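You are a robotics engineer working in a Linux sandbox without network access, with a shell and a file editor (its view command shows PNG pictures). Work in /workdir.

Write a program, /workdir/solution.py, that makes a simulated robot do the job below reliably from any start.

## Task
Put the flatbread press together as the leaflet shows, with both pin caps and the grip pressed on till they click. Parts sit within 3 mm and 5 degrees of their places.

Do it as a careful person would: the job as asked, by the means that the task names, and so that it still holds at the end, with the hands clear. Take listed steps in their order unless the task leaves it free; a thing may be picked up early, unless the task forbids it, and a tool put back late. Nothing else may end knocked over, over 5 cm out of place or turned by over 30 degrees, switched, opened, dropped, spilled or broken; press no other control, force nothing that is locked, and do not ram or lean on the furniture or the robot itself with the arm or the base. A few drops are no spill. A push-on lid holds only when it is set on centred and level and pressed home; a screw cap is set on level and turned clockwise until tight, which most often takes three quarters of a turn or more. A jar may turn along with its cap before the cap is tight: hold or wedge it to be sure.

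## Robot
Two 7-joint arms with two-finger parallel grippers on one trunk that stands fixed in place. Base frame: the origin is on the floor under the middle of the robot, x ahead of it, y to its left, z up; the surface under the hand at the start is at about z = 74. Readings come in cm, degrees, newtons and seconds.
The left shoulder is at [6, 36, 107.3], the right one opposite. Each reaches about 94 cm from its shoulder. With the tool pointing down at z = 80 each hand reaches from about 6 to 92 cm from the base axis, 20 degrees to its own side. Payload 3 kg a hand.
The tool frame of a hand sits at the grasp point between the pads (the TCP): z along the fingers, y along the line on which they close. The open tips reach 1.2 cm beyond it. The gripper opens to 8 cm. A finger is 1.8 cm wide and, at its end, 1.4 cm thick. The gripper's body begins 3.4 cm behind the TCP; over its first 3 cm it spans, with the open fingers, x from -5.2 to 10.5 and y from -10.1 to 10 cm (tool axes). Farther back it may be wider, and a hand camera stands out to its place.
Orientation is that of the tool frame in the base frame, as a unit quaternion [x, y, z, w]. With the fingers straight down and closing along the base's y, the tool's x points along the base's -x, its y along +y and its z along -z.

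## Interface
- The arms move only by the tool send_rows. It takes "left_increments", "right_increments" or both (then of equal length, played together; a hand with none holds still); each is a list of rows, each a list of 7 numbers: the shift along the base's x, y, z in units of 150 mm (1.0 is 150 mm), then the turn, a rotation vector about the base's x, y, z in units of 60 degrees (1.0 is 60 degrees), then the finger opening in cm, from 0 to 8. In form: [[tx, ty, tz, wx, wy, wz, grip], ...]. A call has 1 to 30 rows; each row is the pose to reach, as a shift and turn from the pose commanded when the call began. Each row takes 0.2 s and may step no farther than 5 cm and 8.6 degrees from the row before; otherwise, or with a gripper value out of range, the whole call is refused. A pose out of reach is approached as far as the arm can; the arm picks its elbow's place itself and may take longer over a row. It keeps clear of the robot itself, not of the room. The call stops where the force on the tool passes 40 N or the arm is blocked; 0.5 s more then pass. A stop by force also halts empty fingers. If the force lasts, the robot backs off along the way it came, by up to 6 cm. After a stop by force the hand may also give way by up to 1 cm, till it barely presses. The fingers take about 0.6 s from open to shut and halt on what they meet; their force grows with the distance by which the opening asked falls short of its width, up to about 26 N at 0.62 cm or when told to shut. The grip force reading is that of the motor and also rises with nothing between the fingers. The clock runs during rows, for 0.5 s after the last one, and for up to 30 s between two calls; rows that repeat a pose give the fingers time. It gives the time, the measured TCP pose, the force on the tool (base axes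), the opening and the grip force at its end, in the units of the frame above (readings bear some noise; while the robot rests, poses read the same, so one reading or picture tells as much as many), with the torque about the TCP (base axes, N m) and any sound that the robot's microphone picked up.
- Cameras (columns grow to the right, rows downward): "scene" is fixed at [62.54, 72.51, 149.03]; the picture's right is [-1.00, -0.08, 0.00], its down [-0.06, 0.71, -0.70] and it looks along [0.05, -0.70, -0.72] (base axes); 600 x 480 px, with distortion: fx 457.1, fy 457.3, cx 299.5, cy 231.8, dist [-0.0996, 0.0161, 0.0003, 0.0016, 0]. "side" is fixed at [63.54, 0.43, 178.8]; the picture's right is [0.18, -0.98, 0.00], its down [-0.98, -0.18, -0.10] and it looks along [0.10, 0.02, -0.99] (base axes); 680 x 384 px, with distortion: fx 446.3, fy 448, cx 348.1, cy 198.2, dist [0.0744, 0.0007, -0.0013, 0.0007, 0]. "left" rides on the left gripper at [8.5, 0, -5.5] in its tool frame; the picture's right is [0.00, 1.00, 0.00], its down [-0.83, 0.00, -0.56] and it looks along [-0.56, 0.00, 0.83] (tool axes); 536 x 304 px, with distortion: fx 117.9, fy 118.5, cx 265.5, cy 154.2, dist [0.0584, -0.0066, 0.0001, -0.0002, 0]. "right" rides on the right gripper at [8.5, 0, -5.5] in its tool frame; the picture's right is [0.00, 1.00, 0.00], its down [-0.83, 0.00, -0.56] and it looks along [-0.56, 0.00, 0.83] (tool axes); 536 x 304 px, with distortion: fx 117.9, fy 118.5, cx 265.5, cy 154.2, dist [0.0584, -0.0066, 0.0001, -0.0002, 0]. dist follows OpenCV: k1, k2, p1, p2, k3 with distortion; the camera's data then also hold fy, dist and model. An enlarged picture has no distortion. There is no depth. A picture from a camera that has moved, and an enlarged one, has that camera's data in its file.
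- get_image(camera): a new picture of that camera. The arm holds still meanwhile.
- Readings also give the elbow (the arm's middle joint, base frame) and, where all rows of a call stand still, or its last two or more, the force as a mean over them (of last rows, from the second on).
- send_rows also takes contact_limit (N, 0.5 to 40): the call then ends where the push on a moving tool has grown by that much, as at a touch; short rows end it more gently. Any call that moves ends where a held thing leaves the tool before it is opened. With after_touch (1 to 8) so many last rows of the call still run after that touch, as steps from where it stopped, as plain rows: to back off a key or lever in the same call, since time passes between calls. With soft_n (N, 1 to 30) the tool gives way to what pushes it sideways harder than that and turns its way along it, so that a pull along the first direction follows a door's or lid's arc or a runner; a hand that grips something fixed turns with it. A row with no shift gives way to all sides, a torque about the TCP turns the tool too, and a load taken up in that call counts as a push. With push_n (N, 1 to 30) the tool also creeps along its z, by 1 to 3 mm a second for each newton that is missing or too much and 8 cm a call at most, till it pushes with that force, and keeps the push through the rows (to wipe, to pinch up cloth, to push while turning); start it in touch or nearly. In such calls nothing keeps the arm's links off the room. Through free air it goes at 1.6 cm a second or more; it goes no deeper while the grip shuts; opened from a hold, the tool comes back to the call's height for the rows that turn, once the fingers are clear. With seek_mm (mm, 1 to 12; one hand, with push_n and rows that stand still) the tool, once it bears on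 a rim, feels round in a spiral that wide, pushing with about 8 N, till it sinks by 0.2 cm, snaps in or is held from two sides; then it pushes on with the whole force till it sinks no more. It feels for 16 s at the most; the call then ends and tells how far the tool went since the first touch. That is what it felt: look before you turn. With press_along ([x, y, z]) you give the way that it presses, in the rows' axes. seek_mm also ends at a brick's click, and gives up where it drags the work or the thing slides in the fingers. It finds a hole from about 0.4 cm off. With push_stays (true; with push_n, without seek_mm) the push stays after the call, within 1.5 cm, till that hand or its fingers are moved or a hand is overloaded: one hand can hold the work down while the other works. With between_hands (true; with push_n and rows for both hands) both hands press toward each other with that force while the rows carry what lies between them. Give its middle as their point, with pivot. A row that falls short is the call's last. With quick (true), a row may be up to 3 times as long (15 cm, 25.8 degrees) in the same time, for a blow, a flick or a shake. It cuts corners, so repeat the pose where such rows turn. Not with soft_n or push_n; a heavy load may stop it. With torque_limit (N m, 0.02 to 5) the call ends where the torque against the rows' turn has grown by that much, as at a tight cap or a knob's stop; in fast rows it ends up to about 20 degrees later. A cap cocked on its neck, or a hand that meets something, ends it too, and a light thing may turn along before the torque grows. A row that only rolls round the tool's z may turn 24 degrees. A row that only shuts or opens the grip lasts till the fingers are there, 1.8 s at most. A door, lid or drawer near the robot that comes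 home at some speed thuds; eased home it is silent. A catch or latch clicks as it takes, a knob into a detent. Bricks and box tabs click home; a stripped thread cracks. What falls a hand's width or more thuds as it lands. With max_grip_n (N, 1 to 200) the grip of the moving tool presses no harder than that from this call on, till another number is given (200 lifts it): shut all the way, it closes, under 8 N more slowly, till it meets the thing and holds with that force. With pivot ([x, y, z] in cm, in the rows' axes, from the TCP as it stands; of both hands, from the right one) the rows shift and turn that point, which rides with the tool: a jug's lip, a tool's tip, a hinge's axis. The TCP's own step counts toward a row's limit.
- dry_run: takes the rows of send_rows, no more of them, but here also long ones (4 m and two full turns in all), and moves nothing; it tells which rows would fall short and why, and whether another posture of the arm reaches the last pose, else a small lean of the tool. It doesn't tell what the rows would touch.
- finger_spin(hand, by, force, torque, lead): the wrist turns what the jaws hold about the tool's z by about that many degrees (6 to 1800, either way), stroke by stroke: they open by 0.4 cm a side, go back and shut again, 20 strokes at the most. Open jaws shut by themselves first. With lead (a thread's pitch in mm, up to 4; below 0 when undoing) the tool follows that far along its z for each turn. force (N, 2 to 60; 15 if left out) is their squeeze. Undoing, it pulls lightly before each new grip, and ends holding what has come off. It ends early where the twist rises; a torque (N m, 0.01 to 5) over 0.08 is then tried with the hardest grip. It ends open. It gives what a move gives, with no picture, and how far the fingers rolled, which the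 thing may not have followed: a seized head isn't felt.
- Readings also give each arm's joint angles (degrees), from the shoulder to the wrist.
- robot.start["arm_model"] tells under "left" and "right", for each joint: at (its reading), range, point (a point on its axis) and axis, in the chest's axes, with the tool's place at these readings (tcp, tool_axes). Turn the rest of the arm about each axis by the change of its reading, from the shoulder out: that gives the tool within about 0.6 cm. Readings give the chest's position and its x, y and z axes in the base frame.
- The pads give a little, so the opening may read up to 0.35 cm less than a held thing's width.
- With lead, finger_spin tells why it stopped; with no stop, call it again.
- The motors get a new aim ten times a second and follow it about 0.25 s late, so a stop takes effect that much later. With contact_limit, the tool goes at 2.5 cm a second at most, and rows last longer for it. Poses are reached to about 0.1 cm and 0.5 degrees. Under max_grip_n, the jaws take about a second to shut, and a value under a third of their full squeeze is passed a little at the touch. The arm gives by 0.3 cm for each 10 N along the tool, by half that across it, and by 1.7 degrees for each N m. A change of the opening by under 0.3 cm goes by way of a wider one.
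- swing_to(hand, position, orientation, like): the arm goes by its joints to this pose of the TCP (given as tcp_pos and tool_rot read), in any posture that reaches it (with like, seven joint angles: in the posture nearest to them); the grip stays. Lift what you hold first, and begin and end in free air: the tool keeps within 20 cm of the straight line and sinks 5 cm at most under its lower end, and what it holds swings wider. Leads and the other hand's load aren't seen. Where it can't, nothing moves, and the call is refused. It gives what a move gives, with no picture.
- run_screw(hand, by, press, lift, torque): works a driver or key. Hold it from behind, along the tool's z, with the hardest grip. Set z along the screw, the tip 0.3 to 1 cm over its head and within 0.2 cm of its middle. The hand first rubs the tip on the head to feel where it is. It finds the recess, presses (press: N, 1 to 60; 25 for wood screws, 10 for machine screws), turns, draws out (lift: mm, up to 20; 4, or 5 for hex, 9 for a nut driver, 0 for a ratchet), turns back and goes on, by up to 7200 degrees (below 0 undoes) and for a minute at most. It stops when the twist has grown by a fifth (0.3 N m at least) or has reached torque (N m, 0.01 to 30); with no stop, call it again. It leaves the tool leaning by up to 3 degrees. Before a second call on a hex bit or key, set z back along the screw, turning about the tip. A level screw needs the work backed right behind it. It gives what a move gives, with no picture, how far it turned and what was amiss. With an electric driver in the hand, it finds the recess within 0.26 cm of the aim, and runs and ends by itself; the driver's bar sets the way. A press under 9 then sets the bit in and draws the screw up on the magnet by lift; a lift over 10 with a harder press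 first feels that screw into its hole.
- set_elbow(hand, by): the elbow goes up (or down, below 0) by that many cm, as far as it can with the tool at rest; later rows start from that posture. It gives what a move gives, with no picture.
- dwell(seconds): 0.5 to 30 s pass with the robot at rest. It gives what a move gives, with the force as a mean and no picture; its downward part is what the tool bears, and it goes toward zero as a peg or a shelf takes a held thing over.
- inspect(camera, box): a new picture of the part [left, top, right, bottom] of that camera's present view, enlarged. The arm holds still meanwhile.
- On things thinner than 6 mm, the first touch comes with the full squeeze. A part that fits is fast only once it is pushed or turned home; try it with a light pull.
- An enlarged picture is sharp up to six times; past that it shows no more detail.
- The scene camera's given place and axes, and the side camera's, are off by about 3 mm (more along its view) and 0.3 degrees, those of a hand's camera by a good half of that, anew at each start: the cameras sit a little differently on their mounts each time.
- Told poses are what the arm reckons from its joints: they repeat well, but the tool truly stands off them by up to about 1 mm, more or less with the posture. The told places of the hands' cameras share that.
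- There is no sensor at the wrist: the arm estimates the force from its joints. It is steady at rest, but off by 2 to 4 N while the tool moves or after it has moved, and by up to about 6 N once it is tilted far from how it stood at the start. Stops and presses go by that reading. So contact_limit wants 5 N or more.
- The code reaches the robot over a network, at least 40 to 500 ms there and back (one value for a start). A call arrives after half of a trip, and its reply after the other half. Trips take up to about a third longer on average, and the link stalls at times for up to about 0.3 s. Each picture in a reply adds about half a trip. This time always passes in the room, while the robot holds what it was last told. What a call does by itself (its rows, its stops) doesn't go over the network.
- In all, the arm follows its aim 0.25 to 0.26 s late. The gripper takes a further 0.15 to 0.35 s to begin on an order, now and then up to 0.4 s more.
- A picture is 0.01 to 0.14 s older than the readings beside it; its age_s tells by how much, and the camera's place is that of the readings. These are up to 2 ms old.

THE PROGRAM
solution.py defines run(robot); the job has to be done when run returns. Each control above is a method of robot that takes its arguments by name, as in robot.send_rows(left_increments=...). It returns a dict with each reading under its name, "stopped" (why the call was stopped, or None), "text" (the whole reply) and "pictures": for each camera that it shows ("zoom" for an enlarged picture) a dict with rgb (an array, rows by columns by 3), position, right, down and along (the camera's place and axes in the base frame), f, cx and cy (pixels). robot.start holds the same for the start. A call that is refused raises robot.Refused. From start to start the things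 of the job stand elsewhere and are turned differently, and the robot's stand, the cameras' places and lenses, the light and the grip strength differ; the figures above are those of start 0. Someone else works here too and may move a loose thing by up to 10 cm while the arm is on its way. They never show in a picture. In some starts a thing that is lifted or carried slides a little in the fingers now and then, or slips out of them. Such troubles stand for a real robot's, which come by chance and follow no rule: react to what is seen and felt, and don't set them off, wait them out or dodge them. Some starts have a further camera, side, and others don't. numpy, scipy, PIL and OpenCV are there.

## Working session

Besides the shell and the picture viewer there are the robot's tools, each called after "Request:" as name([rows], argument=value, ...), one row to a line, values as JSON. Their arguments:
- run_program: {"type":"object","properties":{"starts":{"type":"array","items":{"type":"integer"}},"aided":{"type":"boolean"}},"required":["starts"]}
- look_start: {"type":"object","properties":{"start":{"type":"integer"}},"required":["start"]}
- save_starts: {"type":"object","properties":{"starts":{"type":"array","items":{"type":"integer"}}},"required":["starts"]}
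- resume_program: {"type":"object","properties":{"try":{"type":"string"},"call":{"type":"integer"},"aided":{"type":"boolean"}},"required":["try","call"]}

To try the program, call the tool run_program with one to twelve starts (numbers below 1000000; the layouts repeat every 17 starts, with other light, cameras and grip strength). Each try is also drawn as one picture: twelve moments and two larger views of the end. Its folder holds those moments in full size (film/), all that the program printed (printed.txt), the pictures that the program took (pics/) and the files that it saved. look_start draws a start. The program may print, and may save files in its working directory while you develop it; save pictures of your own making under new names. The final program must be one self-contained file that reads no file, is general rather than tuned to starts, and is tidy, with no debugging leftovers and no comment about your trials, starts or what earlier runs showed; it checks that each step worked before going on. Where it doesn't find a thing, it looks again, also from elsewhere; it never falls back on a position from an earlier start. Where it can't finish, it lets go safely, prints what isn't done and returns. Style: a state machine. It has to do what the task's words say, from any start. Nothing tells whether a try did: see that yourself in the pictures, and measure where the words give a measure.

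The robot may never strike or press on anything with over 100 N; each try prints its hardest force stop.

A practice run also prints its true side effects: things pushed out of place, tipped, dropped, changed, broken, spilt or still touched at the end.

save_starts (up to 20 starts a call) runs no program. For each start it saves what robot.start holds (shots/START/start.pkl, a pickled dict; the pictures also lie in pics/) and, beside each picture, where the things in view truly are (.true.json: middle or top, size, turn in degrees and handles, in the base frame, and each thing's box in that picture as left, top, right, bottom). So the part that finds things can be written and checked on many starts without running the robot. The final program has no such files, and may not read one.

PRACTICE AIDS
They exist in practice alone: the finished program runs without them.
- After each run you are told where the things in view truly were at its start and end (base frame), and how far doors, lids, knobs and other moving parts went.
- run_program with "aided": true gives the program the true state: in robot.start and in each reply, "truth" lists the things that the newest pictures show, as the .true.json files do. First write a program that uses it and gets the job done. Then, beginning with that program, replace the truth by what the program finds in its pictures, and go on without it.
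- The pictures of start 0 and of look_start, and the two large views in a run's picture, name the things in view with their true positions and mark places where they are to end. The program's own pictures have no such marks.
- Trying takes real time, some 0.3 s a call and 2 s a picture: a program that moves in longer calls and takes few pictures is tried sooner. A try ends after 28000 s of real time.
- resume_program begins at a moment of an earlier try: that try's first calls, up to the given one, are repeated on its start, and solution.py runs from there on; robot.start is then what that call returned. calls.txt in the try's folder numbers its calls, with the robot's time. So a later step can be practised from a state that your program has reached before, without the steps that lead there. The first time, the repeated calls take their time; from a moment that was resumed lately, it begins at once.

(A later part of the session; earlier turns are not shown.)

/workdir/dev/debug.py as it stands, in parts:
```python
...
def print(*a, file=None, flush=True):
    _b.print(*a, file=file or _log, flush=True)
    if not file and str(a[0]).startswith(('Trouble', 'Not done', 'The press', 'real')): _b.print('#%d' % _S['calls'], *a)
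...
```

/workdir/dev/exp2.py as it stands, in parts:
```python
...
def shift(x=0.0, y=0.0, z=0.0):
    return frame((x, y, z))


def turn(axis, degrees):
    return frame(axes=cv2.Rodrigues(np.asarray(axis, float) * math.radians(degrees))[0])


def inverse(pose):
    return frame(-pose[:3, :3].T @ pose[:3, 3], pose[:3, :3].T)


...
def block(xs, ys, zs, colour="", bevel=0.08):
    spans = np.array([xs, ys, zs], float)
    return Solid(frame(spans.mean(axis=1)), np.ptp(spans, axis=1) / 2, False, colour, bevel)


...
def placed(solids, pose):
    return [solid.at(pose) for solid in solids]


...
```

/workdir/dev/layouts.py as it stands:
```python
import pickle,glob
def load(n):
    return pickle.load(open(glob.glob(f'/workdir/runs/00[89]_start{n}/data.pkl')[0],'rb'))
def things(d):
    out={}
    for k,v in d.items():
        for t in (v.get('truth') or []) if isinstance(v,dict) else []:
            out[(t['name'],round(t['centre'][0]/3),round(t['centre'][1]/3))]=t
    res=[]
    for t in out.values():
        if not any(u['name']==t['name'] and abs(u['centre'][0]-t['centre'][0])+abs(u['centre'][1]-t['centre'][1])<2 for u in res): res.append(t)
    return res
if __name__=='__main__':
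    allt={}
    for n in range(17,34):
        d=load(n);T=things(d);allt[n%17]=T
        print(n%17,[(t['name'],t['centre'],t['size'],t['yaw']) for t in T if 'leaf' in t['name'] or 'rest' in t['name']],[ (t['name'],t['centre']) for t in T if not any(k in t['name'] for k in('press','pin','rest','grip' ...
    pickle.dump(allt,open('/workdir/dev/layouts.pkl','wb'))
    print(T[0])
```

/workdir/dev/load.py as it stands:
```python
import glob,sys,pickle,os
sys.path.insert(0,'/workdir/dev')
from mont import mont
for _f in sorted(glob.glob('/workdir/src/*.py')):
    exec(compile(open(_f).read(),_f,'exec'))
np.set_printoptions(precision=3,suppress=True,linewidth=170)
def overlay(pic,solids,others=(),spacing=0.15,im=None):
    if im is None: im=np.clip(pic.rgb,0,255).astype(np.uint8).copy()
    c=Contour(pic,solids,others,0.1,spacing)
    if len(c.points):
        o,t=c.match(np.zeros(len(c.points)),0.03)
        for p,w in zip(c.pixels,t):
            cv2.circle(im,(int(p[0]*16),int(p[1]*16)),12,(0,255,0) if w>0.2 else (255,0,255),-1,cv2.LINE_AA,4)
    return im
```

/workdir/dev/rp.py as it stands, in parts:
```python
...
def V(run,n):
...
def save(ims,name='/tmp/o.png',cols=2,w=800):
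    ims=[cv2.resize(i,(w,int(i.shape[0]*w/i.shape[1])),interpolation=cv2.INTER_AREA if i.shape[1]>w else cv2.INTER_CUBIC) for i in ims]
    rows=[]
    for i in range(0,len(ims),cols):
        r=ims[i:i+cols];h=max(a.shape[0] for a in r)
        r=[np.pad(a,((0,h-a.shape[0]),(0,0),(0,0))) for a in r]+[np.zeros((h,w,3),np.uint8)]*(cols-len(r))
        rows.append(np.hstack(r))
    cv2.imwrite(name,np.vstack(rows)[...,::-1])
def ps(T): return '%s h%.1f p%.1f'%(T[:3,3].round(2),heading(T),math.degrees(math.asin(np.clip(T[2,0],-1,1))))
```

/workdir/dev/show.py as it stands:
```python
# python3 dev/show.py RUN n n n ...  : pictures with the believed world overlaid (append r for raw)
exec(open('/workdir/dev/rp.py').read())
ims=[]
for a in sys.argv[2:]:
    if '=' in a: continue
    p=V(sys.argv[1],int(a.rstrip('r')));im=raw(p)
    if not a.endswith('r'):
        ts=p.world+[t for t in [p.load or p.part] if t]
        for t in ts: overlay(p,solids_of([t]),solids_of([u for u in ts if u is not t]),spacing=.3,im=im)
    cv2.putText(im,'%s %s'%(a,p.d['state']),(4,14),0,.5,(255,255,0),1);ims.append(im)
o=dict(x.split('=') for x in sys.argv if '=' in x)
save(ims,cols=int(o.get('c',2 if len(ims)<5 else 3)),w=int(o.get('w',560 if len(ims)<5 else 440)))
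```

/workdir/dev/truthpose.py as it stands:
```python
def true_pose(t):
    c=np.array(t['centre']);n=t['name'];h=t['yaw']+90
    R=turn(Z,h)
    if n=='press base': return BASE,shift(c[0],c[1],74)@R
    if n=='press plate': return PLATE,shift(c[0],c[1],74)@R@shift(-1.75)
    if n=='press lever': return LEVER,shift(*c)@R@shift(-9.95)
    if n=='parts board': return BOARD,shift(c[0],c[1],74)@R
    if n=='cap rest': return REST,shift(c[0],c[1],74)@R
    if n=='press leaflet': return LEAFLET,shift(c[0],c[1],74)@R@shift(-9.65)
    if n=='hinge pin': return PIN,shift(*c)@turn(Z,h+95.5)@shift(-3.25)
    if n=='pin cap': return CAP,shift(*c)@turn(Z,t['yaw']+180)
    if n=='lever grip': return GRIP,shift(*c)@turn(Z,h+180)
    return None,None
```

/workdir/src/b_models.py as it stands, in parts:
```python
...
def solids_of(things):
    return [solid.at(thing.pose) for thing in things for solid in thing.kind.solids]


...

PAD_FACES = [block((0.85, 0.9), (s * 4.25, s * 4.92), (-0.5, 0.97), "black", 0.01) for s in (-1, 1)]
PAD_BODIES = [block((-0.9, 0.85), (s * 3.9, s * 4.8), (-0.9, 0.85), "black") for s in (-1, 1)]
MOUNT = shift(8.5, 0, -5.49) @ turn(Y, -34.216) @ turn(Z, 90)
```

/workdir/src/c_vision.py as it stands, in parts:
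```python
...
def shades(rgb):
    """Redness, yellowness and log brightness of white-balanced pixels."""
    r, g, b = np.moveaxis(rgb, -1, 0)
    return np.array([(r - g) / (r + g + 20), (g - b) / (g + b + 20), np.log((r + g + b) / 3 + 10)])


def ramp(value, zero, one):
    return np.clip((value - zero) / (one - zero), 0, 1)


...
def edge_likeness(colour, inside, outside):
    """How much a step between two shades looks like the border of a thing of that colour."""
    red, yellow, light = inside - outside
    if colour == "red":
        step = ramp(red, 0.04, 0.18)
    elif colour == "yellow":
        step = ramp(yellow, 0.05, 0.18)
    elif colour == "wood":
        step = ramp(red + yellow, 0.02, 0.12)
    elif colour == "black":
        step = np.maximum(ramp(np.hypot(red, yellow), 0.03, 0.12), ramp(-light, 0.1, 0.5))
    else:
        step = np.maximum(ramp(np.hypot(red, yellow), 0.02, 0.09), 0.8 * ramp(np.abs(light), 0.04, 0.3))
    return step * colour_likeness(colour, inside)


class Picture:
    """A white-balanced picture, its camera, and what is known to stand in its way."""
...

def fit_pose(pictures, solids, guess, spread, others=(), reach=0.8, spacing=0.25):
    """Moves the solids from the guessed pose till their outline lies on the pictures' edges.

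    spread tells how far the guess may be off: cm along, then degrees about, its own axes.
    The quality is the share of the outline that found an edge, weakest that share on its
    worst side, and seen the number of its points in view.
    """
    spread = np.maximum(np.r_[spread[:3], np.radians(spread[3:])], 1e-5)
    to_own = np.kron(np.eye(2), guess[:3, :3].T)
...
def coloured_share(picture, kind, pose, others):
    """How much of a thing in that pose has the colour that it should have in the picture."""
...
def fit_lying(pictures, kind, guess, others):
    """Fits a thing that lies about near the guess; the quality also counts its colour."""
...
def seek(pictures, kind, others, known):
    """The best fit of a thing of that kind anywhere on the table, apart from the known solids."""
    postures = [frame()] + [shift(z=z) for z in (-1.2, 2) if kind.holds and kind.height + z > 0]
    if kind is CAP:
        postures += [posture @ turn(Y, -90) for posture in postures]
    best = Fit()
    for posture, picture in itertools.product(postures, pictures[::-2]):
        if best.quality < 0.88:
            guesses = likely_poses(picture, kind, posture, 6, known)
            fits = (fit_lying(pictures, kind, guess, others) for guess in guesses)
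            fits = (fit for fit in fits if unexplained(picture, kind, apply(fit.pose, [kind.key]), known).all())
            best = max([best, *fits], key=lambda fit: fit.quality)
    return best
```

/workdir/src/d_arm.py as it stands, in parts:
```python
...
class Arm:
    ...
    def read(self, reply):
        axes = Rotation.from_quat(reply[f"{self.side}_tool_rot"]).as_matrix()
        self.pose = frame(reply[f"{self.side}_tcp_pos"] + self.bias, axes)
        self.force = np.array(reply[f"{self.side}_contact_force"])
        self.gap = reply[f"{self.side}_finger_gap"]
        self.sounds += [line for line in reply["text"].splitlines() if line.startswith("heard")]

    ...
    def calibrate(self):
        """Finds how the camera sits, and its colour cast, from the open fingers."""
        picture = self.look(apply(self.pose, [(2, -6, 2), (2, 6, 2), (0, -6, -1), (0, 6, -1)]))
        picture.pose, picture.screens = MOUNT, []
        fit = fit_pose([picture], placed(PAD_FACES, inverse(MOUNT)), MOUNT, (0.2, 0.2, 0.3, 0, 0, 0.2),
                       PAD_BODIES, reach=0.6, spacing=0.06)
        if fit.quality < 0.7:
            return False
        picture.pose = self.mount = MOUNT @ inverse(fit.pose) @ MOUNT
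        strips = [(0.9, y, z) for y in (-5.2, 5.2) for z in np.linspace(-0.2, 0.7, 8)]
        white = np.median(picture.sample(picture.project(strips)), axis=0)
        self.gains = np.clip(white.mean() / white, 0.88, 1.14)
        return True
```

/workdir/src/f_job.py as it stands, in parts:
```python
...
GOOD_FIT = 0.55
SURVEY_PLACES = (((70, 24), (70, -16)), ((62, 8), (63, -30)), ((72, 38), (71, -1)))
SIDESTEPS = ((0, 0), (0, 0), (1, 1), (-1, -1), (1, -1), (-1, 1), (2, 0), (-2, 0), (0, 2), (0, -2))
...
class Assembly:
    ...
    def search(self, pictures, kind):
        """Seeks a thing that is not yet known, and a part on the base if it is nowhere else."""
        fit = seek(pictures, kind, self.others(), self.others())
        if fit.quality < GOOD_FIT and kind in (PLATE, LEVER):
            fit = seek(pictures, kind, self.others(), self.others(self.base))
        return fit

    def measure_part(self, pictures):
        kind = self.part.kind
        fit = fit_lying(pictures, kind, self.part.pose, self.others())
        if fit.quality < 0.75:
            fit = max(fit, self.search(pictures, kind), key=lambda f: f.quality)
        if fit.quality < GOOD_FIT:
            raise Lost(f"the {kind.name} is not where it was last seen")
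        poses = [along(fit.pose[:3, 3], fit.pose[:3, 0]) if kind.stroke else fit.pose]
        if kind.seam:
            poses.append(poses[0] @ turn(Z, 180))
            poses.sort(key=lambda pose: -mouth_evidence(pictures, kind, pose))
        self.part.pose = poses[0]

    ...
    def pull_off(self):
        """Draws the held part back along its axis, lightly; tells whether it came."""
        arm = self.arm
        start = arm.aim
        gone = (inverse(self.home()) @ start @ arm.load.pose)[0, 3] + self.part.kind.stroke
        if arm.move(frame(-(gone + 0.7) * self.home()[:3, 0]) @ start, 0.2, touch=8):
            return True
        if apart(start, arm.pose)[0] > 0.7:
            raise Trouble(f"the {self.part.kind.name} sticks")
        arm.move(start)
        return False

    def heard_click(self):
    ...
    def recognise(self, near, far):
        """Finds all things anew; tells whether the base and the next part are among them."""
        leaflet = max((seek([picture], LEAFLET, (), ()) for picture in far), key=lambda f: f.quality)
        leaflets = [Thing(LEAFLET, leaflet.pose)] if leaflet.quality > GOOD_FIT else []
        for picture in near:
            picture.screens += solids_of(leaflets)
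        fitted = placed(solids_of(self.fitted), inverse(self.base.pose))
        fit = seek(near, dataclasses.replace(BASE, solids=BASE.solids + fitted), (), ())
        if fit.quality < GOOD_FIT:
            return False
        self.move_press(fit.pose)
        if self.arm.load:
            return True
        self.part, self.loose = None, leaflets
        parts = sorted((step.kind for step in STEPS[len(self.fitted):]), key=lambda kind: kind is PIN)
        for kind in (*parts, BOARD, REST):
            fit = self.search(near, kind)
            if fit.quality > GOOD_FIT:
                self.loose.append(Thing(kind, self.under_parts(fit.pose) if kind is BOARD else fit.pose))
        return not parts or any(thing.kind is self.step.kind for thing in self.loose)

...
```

View /tmp/o.png

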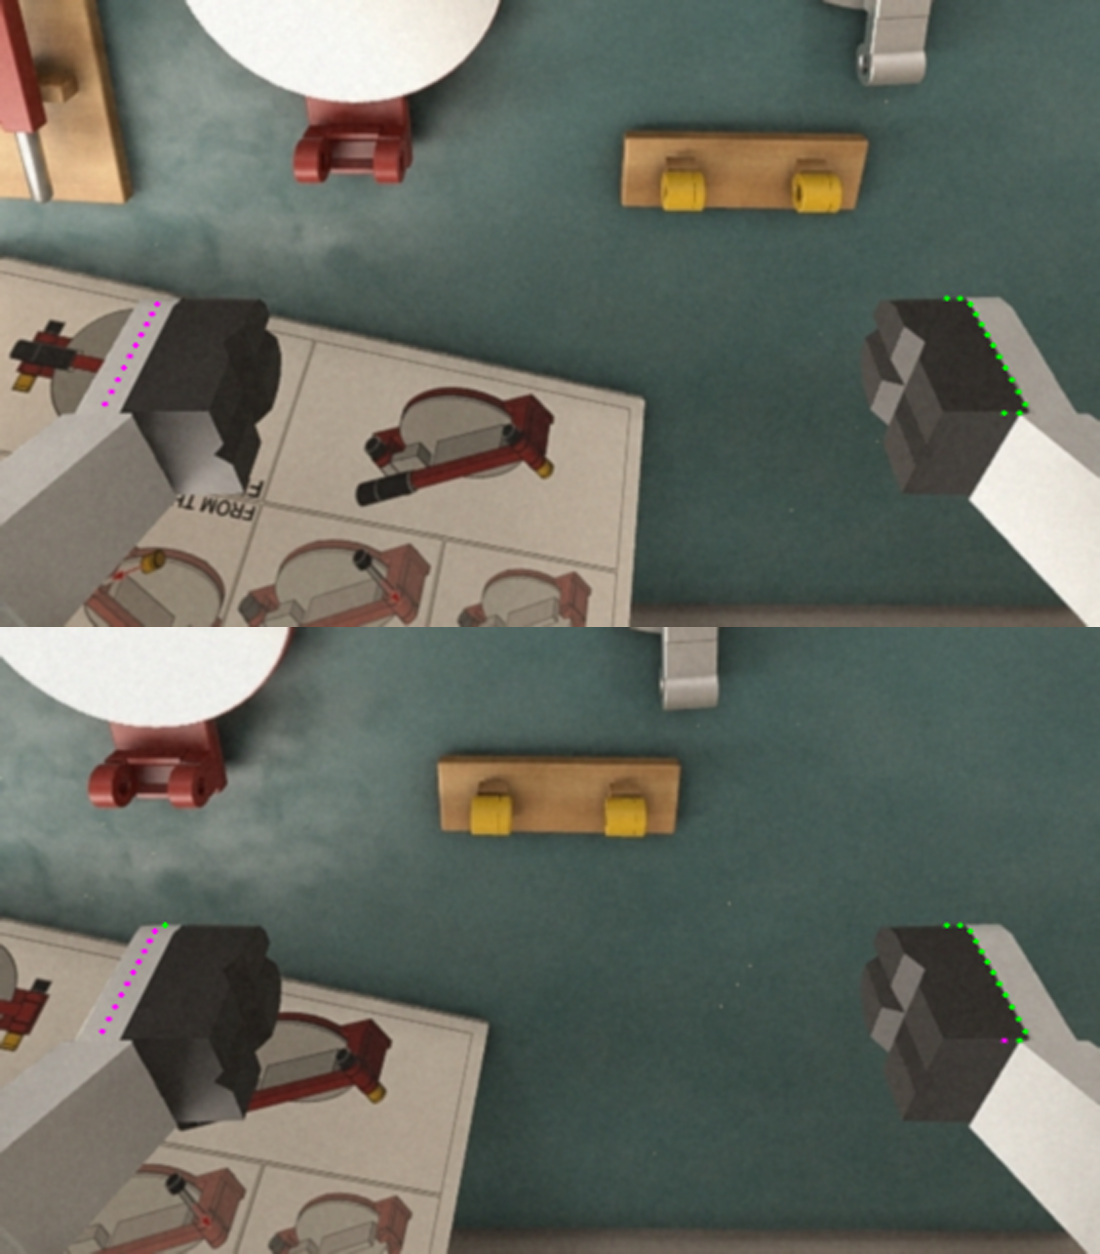

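```bash
cd /workdir && cat > dev/t_cal.py <<'E'
exec(open('/workdir/dev/rp.py').read())
ims=[]
for a in sys.argv[1:]:
    run,n=a.split(':')
    p=V(run,int(n));p.pose=MOUNT;p.screens=[]
    for x,z in itertools.product((0,-.3,.3),(0,-.5,.5)):
        f=fit_pose([p], placed(PAD_FACES, inverse(MOUNT)), MOUNT@shift(x,0,z), (0.3, 0.3, 0.5, 0, 0, 0.2),PAD_BODIES, reach=0.6, spacing=0.06)
        print(a,x,z,p.d['side'],(inverse(MOUNT)@f.pose)[:3,3].round(3),np.round(f[1:],2))
E
python3 dev/t_cal.py 020_start38:5  020_start38:1 020_start40:1 020_start40:5; cat dev/fing2.py
```

```text
020_start38:5 0 0 left [-0.002  0.108 -0.499] [ 0.62 70.    0.36]
020_start38:5 0 -0.5 left [-0.007  0.113 -0.509] [ 0.61 76.    0.35]
020_start38:5 0 0.5 left [-0.   0.   0.5] [0. 0. 0.]
020_start38:5 -0.3 0 left [-0.009  0.118 -0.513] [ 0.65 82.    0.39]
020_start38:5 -0.3 -0.5 left [-0.203 -0.021 -0.896] [ 0.61 88.    0.35]
020_start38:5 -0.3 0.5 left [-0.3  0.   0.5] [0. 0. 0.]
020_start38:5 0.3 0 left [ 0.184  0.232 -0.176] [ 1.  33.   0.8]
020_start38:5 0.3 -0.5 left [-0.002  0.109 -0.502] [ 0.61 71.    0.33]
020_start38:5 0.3 0.5 left [0.558 0.448 0.517] [ 0.74 54.    0.27]
020_start38:1 0 0 right [0.134 0.01  0.027] [ 0.97 79.    0.65]
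020_start38:1 0 -0.5 right [0.134 0.009 0.026] [ 0.97 79.    0.65]
020_start38:1 0 0.5 right [0.134 0.01  0.028] [ 0.97 79.    0.65]
020_start38:1 -0.3 0 right [0.133 0.009 0.027] [ 0.97 79.    0.65]
020_start38:1 -0.3 -0.5 right [0.133 0.009 0.026] [ 0.97 79.    0.65]
020_start38:1 -0.3 0.5 right [-0.104  0.142  0.508] [ 0.93 53.    0.53]
020_start38:1 0.3 0 right [0.135 0.01  0.027] [ 0.97 79.    0.65]
020_start38:1 0.3 -0.5 right [0.135 0.01  0.026] [ 0.97 79.    0.65]
020_start38:1 0.3 0.5 right [0.444 0.183 0.615] [ 0.77 69.    0.34]
020_start40:1 0 0 right [ 0.033 -0.176  0.049] [ 0.89 89.    0.32]
020_start40:1 0 -0.5 right [ 0.033 -0.176  0.048] [ 0.89 89.    0.32]
020_start40:1 0 0.5 right [ 0.033 -0.176  0.05 ] [ 0.89 89.    0.32]
020_start40:1 -0.3 0 right [ 0.032 -0.176  0.049] [ 0.89 89.    0.32]
020_start40:1 -0.3 -0.5 right [ 0.032 -0.176  0.048] [ 0.89 89.    0.32]
020_start40:1 -0.3 0.5 right [ 0.032 -0.176  0.05 ] [ 0.89 89.    0.32]
020_start40:1 0.3 0 right [ 0.034 -0.176  0.049] [ 0.89 89.    0.32]
020_start40:1 0.3 -0.5 right [ 0.034 -0.176  0.048] [ 0.89 89.    0.32]
020_start40:1 0.3 0.5 right [ 0.347 -0.012  0.656] [ 0.74 73.    0.21]
020_start40:5 0 0 left [ 0.208 -0.176  0.007] [ 0.88 90.    0.32]
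020_start40:5 0 -0.5 left [ 0.208 -0.176  0.007] [ 0.88 90.    0.32]
020_start40:5 0 0.5 left [ 0.208 -0.176  0.009] [ 0.88 90.    0.32]
020_start40:5 -0.3 0 left [ 0.207 -0.176  0.008] [ 0.88 90.    0.32]
020_start40:5 -0.3 -0.5 left [ 0.207 -0.176  0.007] [ 0.88 90.    0.32]
020_start40:5 -0.3 0.5 left [ 0.207 -0.176  0.009] [ 0.88 90.    0.32]
020_start40:5 0.3 0 left [ 0.209 -0.176  0.008] [ 0.88 90.    0.32]
020_start40:5 0.3 -0.5 left [ 0.209 -0.176  0.007] [ 0.88 90.    0.32]
020_start40:5 0.3 0.5 left [ 0.528 -0.009  0.571] [ 0.72 83.    0.22]
exec(open('/workdir/dev/load.py').read())
from layouts import load,things
def toolpose(r,n): return frame(r[n+'_tcp_pos'],Rotation.from_quat(r[n+'_tool_rot']).as_matrix())
res={'left':[],'right':[]};ims=[]
for n in range(17,34):
    d=load(n)
    for h in res:
        z=d[h+'_fingers']['pictures']['zoom'];s=d['start']
        M=inverse(toolpose(s,h))@Picture.told_pose(s['pictures'][h])
        p=Picture(z,M)
        pts=np.array([(.9,s_*y,zz) for s_ in(-1,1) for y in (5.0,5.1,5.2) for zz in np.linspace(-.2,.7,6)])
        w=np.median(p.sample(p.project(pts)),axis=0)
        p=Picture(z,M,w.mean()/w)
        f=fit_pose([p],placed(PAD_FACES,inverse(M)),M,(.2,.2,.3,.01,.01,.2),PAD_BODIES,reach=.6,spacing=.06)
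        C=M@inverse(f.pose)@M;e=difference(M,C)
        # neutral reference: plate / base
        zz=d[h+'_survey']['pictures']['zoom'];q=Picture(zz)
        T={t['name']:t for t in things(d)};c=T['press base']['centre']
        b=np.median(q.sample(q.project([(c[0]+i,c[1]+j,76) for i in(-3,0,3) for j in(-3,0,3)])),axis=0)
        res[h].append(np.r_[e[0],e[1]]);print(n,h[0],M[:3,3],e[0],round(f.quality,2),round(f.seen,1),w.round(),(w/w.mean()).round(2),b.round(),(b/b.mean()).round(2))
        ims.append(overlay(Picture(z,C),PAD_FACES,PAD_BODIES,.06)[60:230])
for h in res: print(h,np.mean(res[h],0),np.std(res[h],0))
mont(ims[:8],'/tmp/m.png',2)
```

```bash
cd /workdir && python3 - <<'E'
exec(open('/workdir/dev/rp.py').read())
for r in sorted(glob.glob('runs/0[12][0-9]_start*')):
    if os.path.exists(r+'/v005.pkl'):
        out=[]
        for n in (1,5):
            d=pickle.load(open(r+'/v%03d.pkl'%n,'rb'));out.append((d['side'],d['gap'],round(d['data']['f'],1)))
        print(r,out)
E
head -20 runs/020_start38/follow.txt; head -30 runs/020_start38/calls.txt
```

```text
runs/012_start7 [('left', 8.0, 373.7), ('right', 8.0, 236.5)]
runs/013_start7 [('left', 8.0, 373.7), ('right', 8.0, 373.7)]
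runs/014_start7 [('left', 8.0, 373.7), ('right', 8.0, 373.7)]
runs/015_start7 [('left', 8.0, 373.7), ('right', 8.0, 373.7)]
runs/016_start7 [('left', 8.0, 373.7), ('right', 8.0, 373.7)]
runs/017_start7 [('left', 8.0, 373.7), ('right', 8.0, 373.7)]
runs/018_start7 [('left', 8.0, 373.7), ('right', 8.0, 373.7)]
runs/019_start0 [('left', 8.0, 373.7), ('right', 8.0, 373.7)]
runs/019_start10 [('right', 8.01, 373.7), ('left', 8.01, 373.7)]
runs/019_start5 [('left', 8.0, 373.7), ('right', 8.0, 373.7)]
runs/019_start9 [('left', 8.01, 373.7), ('right', 8.01, 373.7)]
runs/020_start35 [('right', 8.01, 373.7), ('left', 8.01, 373.7)]
runs/020_start36 [('left', 8.01, 373.7), ('right', 8.01, 373.7)]
runs/020_start37 [('right', 8.01, 373.7), ('left', 8.01, 373.7)]
runs/020_start38 [('right', 8.01, 373.7), ('left', 8.01, 373.7)]
runs/020_start39 [('left', 8.01, 373.7), ('right', 8.01, 373.7)]
runs/020_start40 [('right', 8.0, 373.7), ('left', 8.0, 373.7)]
runs/020_start42 [('left', 8.0, 373.7), ('right', 8.0, 373.7)]
runs/020_start45 [('left', 8.0, 373.7), ('right', 8.0, 373.7)]
#5 survey r 4 by [ 4.36 10.75  3.66] [-0.07 10.   -0.03] err [-0.03 -0.01 -0.02] [-0.13  0.1  -0.22] F [-0.2 -2.7  0.3]
   look v1 [ 0.01 -0.08  0.  ] [0.11 0.01 0.03]
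   look v2 [ 0.01  0.04 -0.02] [ 0.03  0.01 -0.01]
#8 survey r 3 by [ 0.02 -9.95  0.04] [ 0.   -0.11  0.2 ] err [-0.    0.1  -0.02] [0.14 0.1  0.33] F [ 0.2 -0.7  0.8]
   look v3 [ 0.01 -0.08  0.06] [-0.12 -0.03  0.02]
   look v4 [ 0. -0.  0.] [-0.02 -0.02  0.01]
#11 survey l 7 by [ 11.32 -19.18   1.72] [-0.12 10.01  0.  ] err [-0.07  0.05 -0.01] [-0.09 -0.02  0.24] F [-0.2 -1.4  0.6]
   look v5 [ 0.01 -0.03 -0.02] [-0.05  0.02 -0.02]
   look v6 [-0.01 -0.02  0.  ] [-0.03 -0.03  0.03]
#14 survey l 3 by [ 0.07 10.    0.03] [ 0.17  0.03 -0.24] err [0.   0.02 0.03] [-0.34 -0.02  0.03] F [ 0.7 -0.4  0.6]
   look v7 [-0.   -0.   -0.03] [0.24 0.01 0.06]
   look v8 [ 0.01 -0.03 -0.01] [ 0.04  0.01 -0.  ]
   look v9 [-0.  0. -0.] [-0.    0.    0.01]
#18 survey r 3 by [-7.01 -4.02 -0.04] [-0.01 -0.05 -0.36] err [-0.02 -0.03 -0.05] [ 0.1  -0.13 -0.12] F [ 0.1 -0.7  0.7]
   look v10 [-0.01  0.02  0.04] [-0.06  0.1   0.08]
#20 survey r 3 by [ 0.03 -9.99  0.01] [-0.05  0.03  0.04] err [0.06 0.05 0.03] [ 0.11 -0.02 -0.01] F [ 0.5 -0.6  1.2]
   look v11 [-0.02 -0.03 -0.02] [-0.08 -0.02 -0.  ]
   look v12 [-0.    0.01 -0.  ] [-0.02  0.01 -0.01]
#23 survey l 8 by [ -8.01 -25.99   0.01] [ 0.07 -0.01 -0.09] err [0.05 0.02 0.07] [ 0.21 -0.02 -0.25] F [-1.3 -1.6 -2.2]
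   look v13 [-0.01 -0.03 -0.07] [ 0.05  0.1  -0.14]
1 1.2 s dwell
2 1.5 s get_image
3 2.9 s dwell
4 3.1 s get_image
5 4.9 s send_rows
6 5.2 s inspect
7 5.7 s inspect
8 7.2 s send_rows
9 7.5 s inspect
10 7.9 s inspect
11 10.2 s send_rows
12 10.5 s inspect
13 11.0 s inspect
14 12.6 s send_rows
15 12.8 s inspect
16 13.3 s inspect
17 13.8 s inspect
18 15.3 s send_rows
19 15.6 s inspect
20 17.1 s send_rows
21 17.4 s inspect
22 17.9 s inspect
23 20.6 s send_rows
24 20.8 s inspect
25 21.3 s inspect
26 22.8 s send_rows
27 23.3 s inspect
28 23.7 s inspect
29 24.2 s inspect
30 26.5 s send_rows
```

```bash
cd /workdir && python3 - <<'E'
s=open('src/b_models.py').read()
s=s.replace('''PAD_FACES = [block((0.85, 0.9), (s * 4.25, s * 4.92), (-0.5, 0.97), "black", 0.01) for s in (-1, 1)]
PAD_BODIES = [block((-0.9, 0.85), (s * 3.9, s * 4.8), (-0.9, 0.85), "black") for s in (-1, 1)]
''','''OPEN_PADS = [solid for s in (-1, 1) for solid in (
    block((0.85, 0.9), (s * 4.25, s * 4.92), (-0.5, 0.97), "black", 0.01),
    block((-0.9, 0.85), (s * 3.9, s * 4.8), (-0.9, 0.85)))]
''')
open('src/b_models.py','w').write(s)
s=open('src/d_arm.py').read()
s=s.replace('''placed(PAD_FACES, inverse(MOUNT)), MOUNT, (0.2, 0.2, 0.3, 0, 0, 0.2),
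                       PAD_BODIES, reach=0.6, spacing=0.06)''','''placed(OPEN_PADS, inverse(MOUNT)), MOUNT, (0.2, 0.2, 0.3, 0, 0, 0.2),
                       reach=0.8, spacing=0.06)''')
open('src/d_arm.py','w').write(s)
E
cat > dev/t_cal.py <<'E'
exec(open('/workdir/dev/rp.py').read())
from layouts import load
P=[]
for r in sorted(glob.glob('/workdir/runs/0[12-9][0-9]_start*')):
    if os.path.exists(r+'/v005.pkl') and r>'/workdir/runs/018':
        for n in (1,5): P.append((os.path.basename(r),V(os.path.basename(r),n)))
for n in range(17,34):
    d=load(n)
    for h in ('left','right'): P.append((n,Picture(d[h+'_fingers']['pictures']['zoom'])))
A=[]
for a,p in P:
    p.pose=MOUNT;p.screens=[];out=[]
    for x,y in ((0,0),(.3,.3),(-.3,-.3)):
        f=fit_pose([p], placed(OPEN_PADS, inverse(MOUNT)), MOUNT@shift(x,y,0), (0.2, 0.2, 0.3, 0, 0, 0.2), reach=0.8, spacing=0.06)
        out.append(np.r_[(inverse(MOUNT)@f.pose)[:3,3],f[1:]])
    A.append(out[0])
    if np.ptp(out,axis=0)[:3].max()>.02 or out[0][3]<.85 or np.abs(out[0][:3]).max()>.3: print(a,*np.round(out,2))
print(np.mean(A,0),np.std(A,0),np.min(A,0))
E
python3 dev/t_cal.py
```

```text
018_start7 [ 0.   -0.21 -0.31  0.97 78.    0.65] [ 0.   -0.21 -0.31  0.97 78.    0.65] [-0.   -0.21 -0.31  0.97 78.    0.65]
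019_start9 [ 0.13 -0.09 -0.54  0.97 78.    0.65] [ 0.13 -0.09 -0.54  0.97 78.    0.65] [ 0.11 -0.1  -0.52  0.97 78.    0.65]
020_start37 [ 0.07  0.06 -0.42  0.99 78.    0.72] [ 0.07  0.06 -0.42  0.99 78.    0.74] [ 0.07  0.06 -0.42  0.99 78.    0.73]
020_start39 [ 0.04 -0.04 -0.35  0.97 78.    0.65] [ 0.04 -0.04 -0.35  0.97 78.    0.65] [ 0.04 -0.04 -0.35  0.97 78.    0.65]
17 [-0.37  0.06 -0.19  0.97 78.    0.65] [-0.36  0.06 -0.19  0.97 78.    0.65] [-0.37  0.06 -0.19  0.97 78.    0.65]
18 [ 0.09 -0.13  0.32  0.96 78.    0.65] [ 0.09 -0.12  0.32  0.96 78.    0.65] [ 0.09 -0.13  0.32  0.96 78.    0.65]
22 [-0.32 -0.03 -0.4   0.97 78.    0.65] [ 0.09  0.21  0.43  0.61 78.    0.27] [-0.32 -0.03 -0.4   0.97 78.    0.65]
31 [-0.03 -0.03 -0.39  0.97 78.    0.65] [-0.03 -0.03 -0.39  0.97 78.    0.65] [-0.03 -0.03 -0.39  0.97 78.    0.65]
33 [ 0.01  0.04 -0.33  0.97 78.    0.65] [ 0.02  0.04 -0.33  0.97 78.    0.65] [ 0.01  0.04 -0.33  0.97 78.    0.65]
[-0.008  0.003 -0.044  0.971 78.     0.651] [0.112 0.117 0.194 0.005 0.    0.01 ] [-0.367 -0.211 -0.539  0.958 78.     0.65 ]
```

```bash
cd /workdir && python3 - <<'E'
s=open('src/d_arm.py').read()
old=s[s.index("        fit = fit_pose([picture], placed(OPEN_PADS"):s.index("            return False\n        picture.pose = self.mount")]
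new='''        pads, spread = placed(OPEN_PADS, inverse(MOUNT)), (0.2, 0.2, 0.3, 0, 0, 0.2)
        fit = best_fit(fit_pose([picture], pads, MOUNT @ shift(x), spread, spacing=0.06) for x in (0, -0.3, 0.3))
        if fit.quality < 0.8:
'''
s=s.replace(old,new)
open('src/d_arm.py','w').write(s)
s=open('src/c_vision.py').read()
s=s.replace('''def fit_pose(pictures''','''def best_fit(fits):
    return max(fits, key=lambda fit: fit.quality)


def fit_pose(pictures''')
s=s.replace("best = max([best, *fits], key=lambda fit: fit.quality)","best = best_fit([best, *fits])")
open('src/c_vision.py','w').write(s)
s=open('src/f_job.py').read()
s=s.replace("((72, 38), (71, -1))","((72, 38), (66, -4))")
s=s.replace("fit = max(fit, self.search(pictures, kind), key=lambda f: f.quality)","fit = best_fit([fit, self.search(pictures, kind)])")
s=s.replace("leaflet = max((seek([picture], LEAFLET, (), ()) for picture in far), key=lambda f: f.quality)","leaflet = best_fit(seek([picture], LEAFLET, (), ()) for picture in far)")
open('src/f_job.py','w').write(s)
E
sed -n '/#7[0-9]\] approach/,/#125/p' runs/020_start42/log.txt | cut -c1-170 | head -70
```

```text
[146s #71] approach 
    part v25 q0.94/68 cap [85.44 30.51 76.62] h-95.1 p-0.1 ERR [0.04 0.01 0.02] (85.0,90) mouth 0.21/0.01
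[158s #76] pick left cost 2.0 lean [-11. -11.] spin -96
      #78 l [85.38, 30.76, 77.47] F [-1.1, -0.1, -0.5] gap 3.33 0.0 
      #79 l [85.38, 30.8, 77.7] gap 1.88 42.7
      #80 l [85.31, 30.76, 80.93] gap 1.88 42.5
[168s #80] carry 
    load v26 q0.80/32 off [ 0.01  0.01 -0.07] h-0.0 p-0.6 ERR [-0.01  0.07  0.01] (167.0,91)
    load v27 q0.79/29 off [ 0.02  0.01 -0.09] h-0.0 p-0.9 ERR [-0.03  0.06  0.01] (167.0,91)
    press v27 q0.95/408 [72.    3.53 73.9 ] h-0.0 p0.0 ERR [-0.    0.03 -0.05] (-90.0,0)
[173s #84] brace 
      #87 r [82.31, -5.97, 78.19] F [1.0, 3.6, 1.1] gap 0.0 33.1 
      #88 r [82.37, -2.06, 78.18] F [1.3, 0.6, 0.7] gap 0.0 33.3 
[187s #88] line_up 
    load v28 q0.91/33 off [ 0.04  0.   -0.08] h-0.0 p-1.2 ERR [-0.05  0.02  0.01] (159.0,92)
    press v28 q0.91/96 [71.92  3.48 73.9 ] h0.3 p0.0 ERR [-0.08 -0.02 -0.05] (-90.0,0)
[188s #90] slide_on 
      #92 l [82.12, 7.58, 78.51] F [1.6, 1.2, 0.7] gap 1.88 42.6 ['heard: snap']
[193s #92] press 
[193s #92] release 
[202s #96] check 
    seek v30 cap q0.79 [82.51  7.01 77.46] h97.9 p6.3 ERR [ 0.11 -0.09 -0.04] (180.0,90)
    part v30 q0.79/86 cap [82.51  7.01 77.46] h97.9 p6.3 ERR [ 0.11 -0.09 -0.04] (180.0,90) mouth 0.12/0.03
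    press v30 q0.77/273 [72.03  3.46 73.9 ] h0.3 p0.0 ERR [ 0.03 -0.04 -0.05] (-90.0,0)
Trouble: the cap does not sit in its place.
[207s #101] recover 
[216s #103] approach 
    seek v32 cap q0.54 [82.41  7.13 77.57] h-90.1 p0.1 ERR [0.01 0.03 0.07] (180.0,90)
    part v32 q0.54/112 cap [82.51  7.01 77.46] h-82.1 p-6.3 ERR [ 0.11 -0.09 -0.04] (180.0,90) mouth 0.06/0.15
Trouble: the cap is not where it was last seen.
[220s #107] recover 
[227s #109] survey 
    seek v35 leaflet q0.44 [92.64  6.61 73.9 ] h-5.1 p0.0 ERR [-0.05  0.06 -0.1 ] (-95.0,0)
    seek v38 leaflet q0.66 [92.41  6.62 73.9 ] h-4.7 p0.0 ERR [-0.27  0.13 -0.1 ] (-95.0,0)
    seek v37 base q0.88 [71.97  3.45 73.9 ] h-0.3 p-0.0 ERR [-0.03 -0.05 -0.05] (-90.0,0)
    seek v37 cap q0.99 [82.47  6.99 77.25] h-92.4 p5.5 ERR [ 0.07 -0.11 -0.25] (180.0,90)
    seek v37 lever q0.95 [ 67.08 -11.82  76.77] h-19.0 p0.3 ERR [-0.01 -0.15 -0.18] (-109.0,90)
    seek v37 cap q0.99 [84.73 23.46 76.15] h-95.1 p-4.3 ERR [ 0.13  0.06 -0.45] (-10.0,90)
    seek v37 grip q0.97 [ 79.93 -26.82  76.83] h160.4 p3.0 ERR [-0.03 -0.17 -0.18] (-109.0,91)
    seek v37 pin q0.97 [ 69.61 -28.88  77.01] h68.9 p-5.7 ERR [ 0.08 -0.27 -0.31] (174.0,90)
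    seek v37 parts board q0.97 [ 73.86 -22.09  73.9 ] h-19.0 p0.0 ERR [ 0.06 -0.19 -0.15] (-109.0,0)
    seek v37 cap rest q0.95 [85.15 26.88 73.9 ] h-7.8 p-0.0 ERR [ 0.15 -0.02 -0.15] (-97.0,0)
[242s #120] approach 
    seek v40 cap q0.48 [82.42  7.13 77.56] h-90.2 p0.0 ERR [0.02 0.03 0.06] (180.0,90)
    part v40 q0.48/112 cap [82.47  6.99 77.25] h-92.4 p5.5 ERR [ 0.07 -0.11 -0.25] (180.0,90) mouth -0.00/0.02
Trouble: the cap is not where it was last seen.
[278s #125] recover 
```

```bash
cd /workdir && python3 dev/show.py 020_start42 29 30 31 32 w=640
```

```text
(no output)
```

View /tmp/o.png

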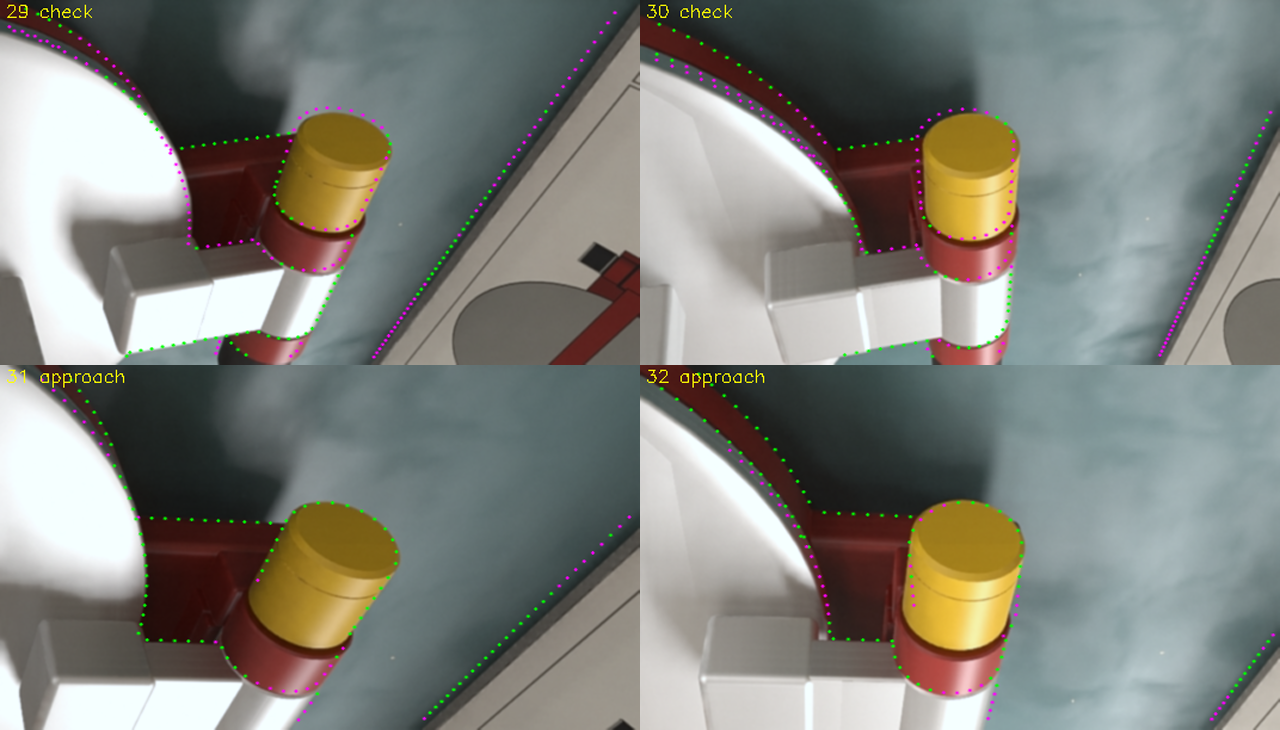

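```bash
cd /workdir && cat > /tmp/t.py <<'E'
exec(open('/workdir/dev/rp.py').read())
ims=[]
for ns in ((29,30),(31,32)):
    P=[V('020_start42',n) for n in ns];p=P[-1];k=p.part.kind;oth=solids_of(p.world)
    for g in (p.part.pose,shift(82.4,7.13,77.55)@turn(Z,-90)):
        f=fit_lying(P,k,g,oth);print(k.name,ps(g),ps(f.pose),f[1:],[coloured_share(q,k,f.pose,oth) for q in P])
    ims+=[overlay(q,placed(k.solids,f.pose),oth) for q in P]
save(ims,w=640)
E
python3 /tmp/t.py
```

```text
cap [82.3   7.28 77.59] h-89.4 p0.0 [82.43  7.09 77.54] h-90.1 p0.1 (np.float64(0.4609100793529801), 112, np.float64(0.17565519699580226)) [np.float32(0.90229064), np.float32(0.7631071)]
cap [82.4   7.13 77.55] h-90.0 p0.0 [82.43  7.09 77.54] h-90.0 p0.2 (np.float64(0.48824653001260215), 112, np.float64(0.1906045872622677)) [np.float32(0.9183745), np.float32(0.865963)]
cap [82.51  7.01 77.46] h-82.1 p-6.3 [82.41  7.13 77.57] h-90.0 p-0.0 (np.float64(0.4708331256029917), 112, np.float64(0.18242249282744846)) [np.float32(0.9196566), np.float32(0.88046896)]
cap [82.4   7.13 77.55] h-90.0 p0.0 [82.41  7.13 77.57] h-90.0 p0.1 (np.float64(0.47395170013236837), 112, np.float64(0.18582141867902405)) [np.float32(0.9196566), np.float32(0.8782043)]
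```

View /tmp/o.png

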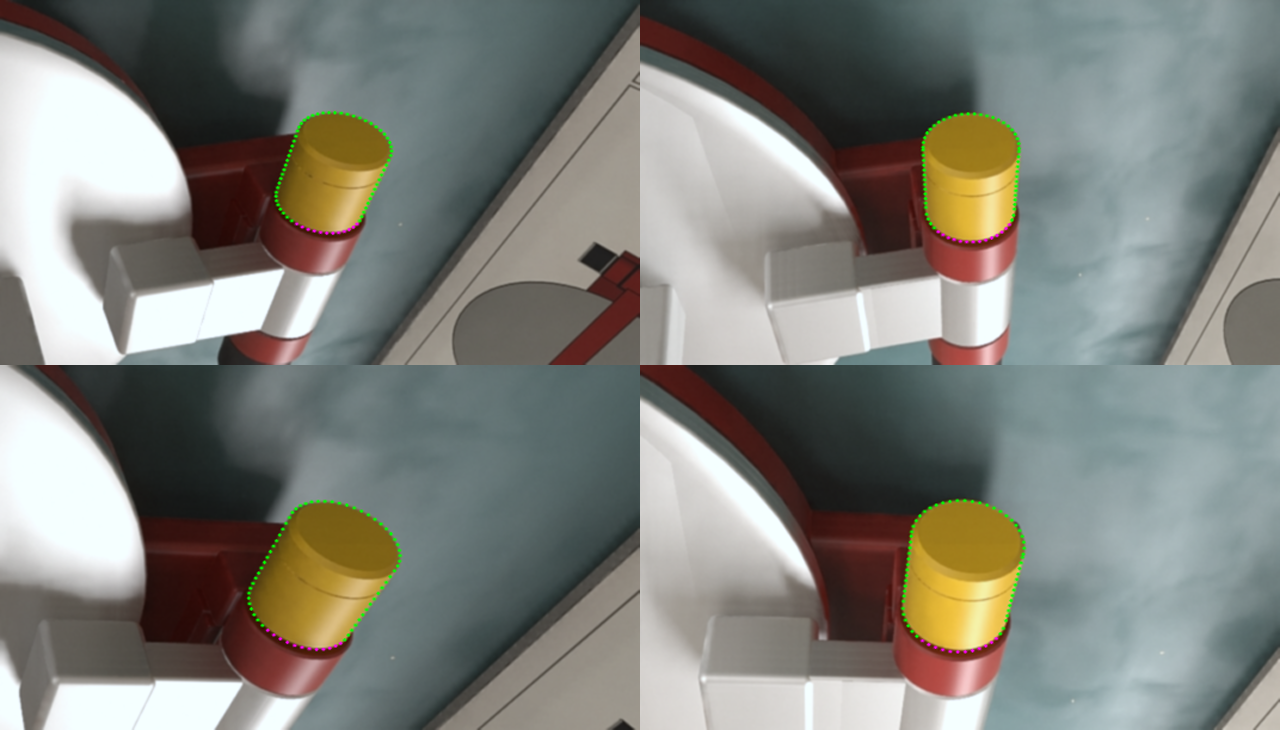

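```bash
cd /workdir && cat > /tmp/t.py <<'E'
exec(open('/workdir/dev/rp.py').read())
p=V('020_start42',30)
x=int((971-640)*536/640)
for y in range(194,212): print(y,p.rgb[y,x].round(),p.shades[:,y,x].round(2), '  ', p.rgb[y,x-15].round(),p.shades[:,y,x-15].round(2))
E
python3 /tmp/t.py
```

```text
194 [230. 187.  64.] [0.1  0.45 5.14]    [200. 160.  48.] [0.1  0.49 4.98]
195 [230. 187.  64.] [0.1  0.45 5.14]    [198. 158.  48.] [0.11 0.49 4.97]
196 [228. 185.  63.] [0.1  0.45 5.13]    [197. 157.  48.] [0.11 0.49 4.97]
197 [227. 184.  63.] [0.1  0.45 5.12]    [196. 157.  52.] [0.1  0.46 4.98]
198 [225. 182.  62.] [0.1  0.46 5.11]    [191. 152.  56.] [0.11 0.42 4.96]
199 [224. 181.  64.] [0.1  0.44 5.11]    [159. 118.  42.] [0.14 0.42 4.76]
200 [218. 176.  69.] [0.1  0.41 5.1 ]    [111.  66.  13.] [0.23 0.53 4.29]
201 [183. 142.  54.] [0.12 0.41 4.91]    [88. 38.  4.] [0.34 0.55 3.98]
202 [124.  80.  18.] [0.2  0.52 4.43]    [89. 35.  9.] [0.38 0.41 3.99]
203 [91. 43.  4.] [0.31 0.58 4.02]    [92. 35. 13.] [0.39 0.32 4.04]
204 [88. 36.  8.] [0.36 0.44 3.99]    [100.  40.  23.] [0.37 0.2  4.17]
205 [91. 36. 12.] [0.38 0.35 4.03]    [119.  57.  45.] [0.32 0.1  4.43]
206 [98. 39. 20.] [0.38 0.24 4.13]    [138.  71.  64.] [0.29 0.05 4.62]
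207 [113.  50.  37.] [0.34 0.12 4.34]    [145.  73.  67.] [0.3  0.04 4.66]
208 [128.  59.  50.] [0.33 0.07 4.49]    [150.  70.  64.] [0.33 0.04 4.65]
209 [138.  62.  55.] [0.35 0.05 4.55]    [154.  67.  61.] [0.36 0.04 4.65]
210 [155.  70.  63.] [0.35 0.04 4.66]    [157.  66.  60.] [0.37 0.04 4.65]
211 [168.  76.  70.] [0.35 0.04 4.74]    [159.  66.  59.] [0.38 0.05 4.65]
```

```bash
cd /workdir && python3 - <<'E'
s=open('src/c_vision.py').read()
s=s.replace("step = ramp(yellow, 0.05, 0.18)","step = np.maximum(ramp(yellow, 0.05, 0.18), ramp(light, 0.45, 0.8))")
open('src/c_vision.py','w').write(s)
E
awk '/^\[/{n=$2; gsub(/[#\]]/,"",n); on=(n+0>=184 && n+0<=226)} on' runs/020_start37/log.txt | cut -c1-150; grep -n "cap" runs/020_start37/log.txt | head -8 | cut -c1-150
```

```text
[372s #184] release 
[382s #188] check 
    seek v52 cap q0.37 [61.71 17.05 80.55] h90.4 p1.7 ERR [ 0.11 -0.15  0.05] (0.0,90)
    part v52 q0.37/112 cap [61.72 17.03 80.48] h-90.6 p-0.4 ERR [ 0.12 -0.17 -0.02] (0.0,90) mouth 0.30/0.00
Trouble: the cap is not where it was last seen.
[387s #193] recover 
[393s #195] survey 
    seek v55 leaflet q1.00 [101.41   8.82  73.9 ] h0.0 p0.0
    seek v58 leaflet q0.84 [100.92   8.09  73.9 ] h3.3 p0.0
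    seek v57 base q0.86 [72.15 13.43 73.9 ] h-0.0 p0.0 ERR [ 0.15 -0.07 -0.05] (-90.0,0)
    seek v57 cap q1.00 [61.82 17.1  80.49] h-90.2 p2.7 ERR [ 0.22 -0.1  -0.01] (0.0,90)
    seek v57 grip q0.88 [ 77.29 -18.09  76.85] h171.5 p2.9 ERR [ 0.04 -0.11 -0.16] (-98.0,91)
    seek v57 parts board q0.95 [ 70.49 -14.55  73.9 ] h-8.5 p0.0 ERR [ 0.19 -0.15 -0.15] (-98.0,0)
    seek v57 cap rest q0.97 [86.27 35.36 73.9 ] h-6.7 p-0.0 ERR [ 0.57 -0.04 -0.15] (-96.0,0)
[409s #206] approach 
    seek v60 cap q0.51 [61.72 17.04 80.53] h90.3 p1.1 ERR [ 0.12 -0.16  0.03] (0.0,90)
    part v60 q0.53/112 cap [61.82 17.1  80.49] h-90.2 p2.7 ERR [ 0.22 -0.1  -0.01] (0.0,90) mouth 0.21/0.02
Trouble: the cap is not where it was last seen.
[449s #211] recover 
[457s #214] survey 
    seek v63 leaflet q1.00 [101.42   8.86  73.9 ] h-0.0 p0.0
    seek v66 leaflet q0.86 [100.97   8.14  73.9 ] h3.2 p0.0
    seek v65 base q0.86 [72.17 13.43 73.9 ] h-0.0 p0.0 ERR [ 0.17 -0.07 -0.05] (-90.0,0)
    seek v65 cap q0.92 [61.82 16.5  78.1 ] h-176.7 p-5.6 ERR [ 0.22 -0.7  -2.4 ] (0.0,90)
    seek v65 grip q0.88 [ 77.47 -18.13  76.81] h-8.5 p-3.2 ERR [-0.07 -0.11 -0.18] (-98.0,91)
    seek v65 parts board q0.95 [ 70.51 -14.56  73.9 ] h-8.5 p0.0 ERR [ 0.21 -0.16 -0.15] (-98.0,0)
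    seek v65 cap rest q0.98 [86.29 35.39 73.9 ] h173.3 p0.0 ERR [ 0.59 -0.01 -0.15] (-96.0,0)
Trouble: no cap lies where a hand can take it.
[470s #224] recover 
6:    seek v7 cap q0.99 [85.83 31.82 76.42] h83.7 p4.4 ERR [ 0.33 -0.08 -0.18] (86.0,90)
8:    seek v7 cap q0.95 [86.41 38.99 76.35] h-84.3 p-10.8 ERR [ 0.41  0.19 -0.25] (86.0,90)
13:    seek v7 cap rest q0.96 [86.27 35.35 73.9 ] h-4.0 p-0.0 ERR [ 0.57 -0.05 -0.15] (-94.0,0)
59:    part v25 q0.94/68 cap [85.58 31.82 76.64] h-93.9 p0.3 ERR [ 0.08 -0.08  0.04] (86.0,90) mouth 0.42/0.00
83:    seek v30 cap q1.00 [82.48 16.96 77.58] h-89.2 p-0.8 ERR [ 0.08 -0.14  0.08] (180.0,90)
84:    part v30 q1.00/86 cap [82.48 16.96 77.58] h-89.2 p-0.8 ERR [ 0.08 -0.14  0.08] (180.0,90) mouth 0.29/0.02
86:The plate's pin cap is in place.
132:    part v47 q0.98/61 cap [86.2  38.72 76.56] h-95.2 p1.3 ERR [ 0.2  -0.08 -0.04] (176.0,90) mouth 0.32/0.02
```

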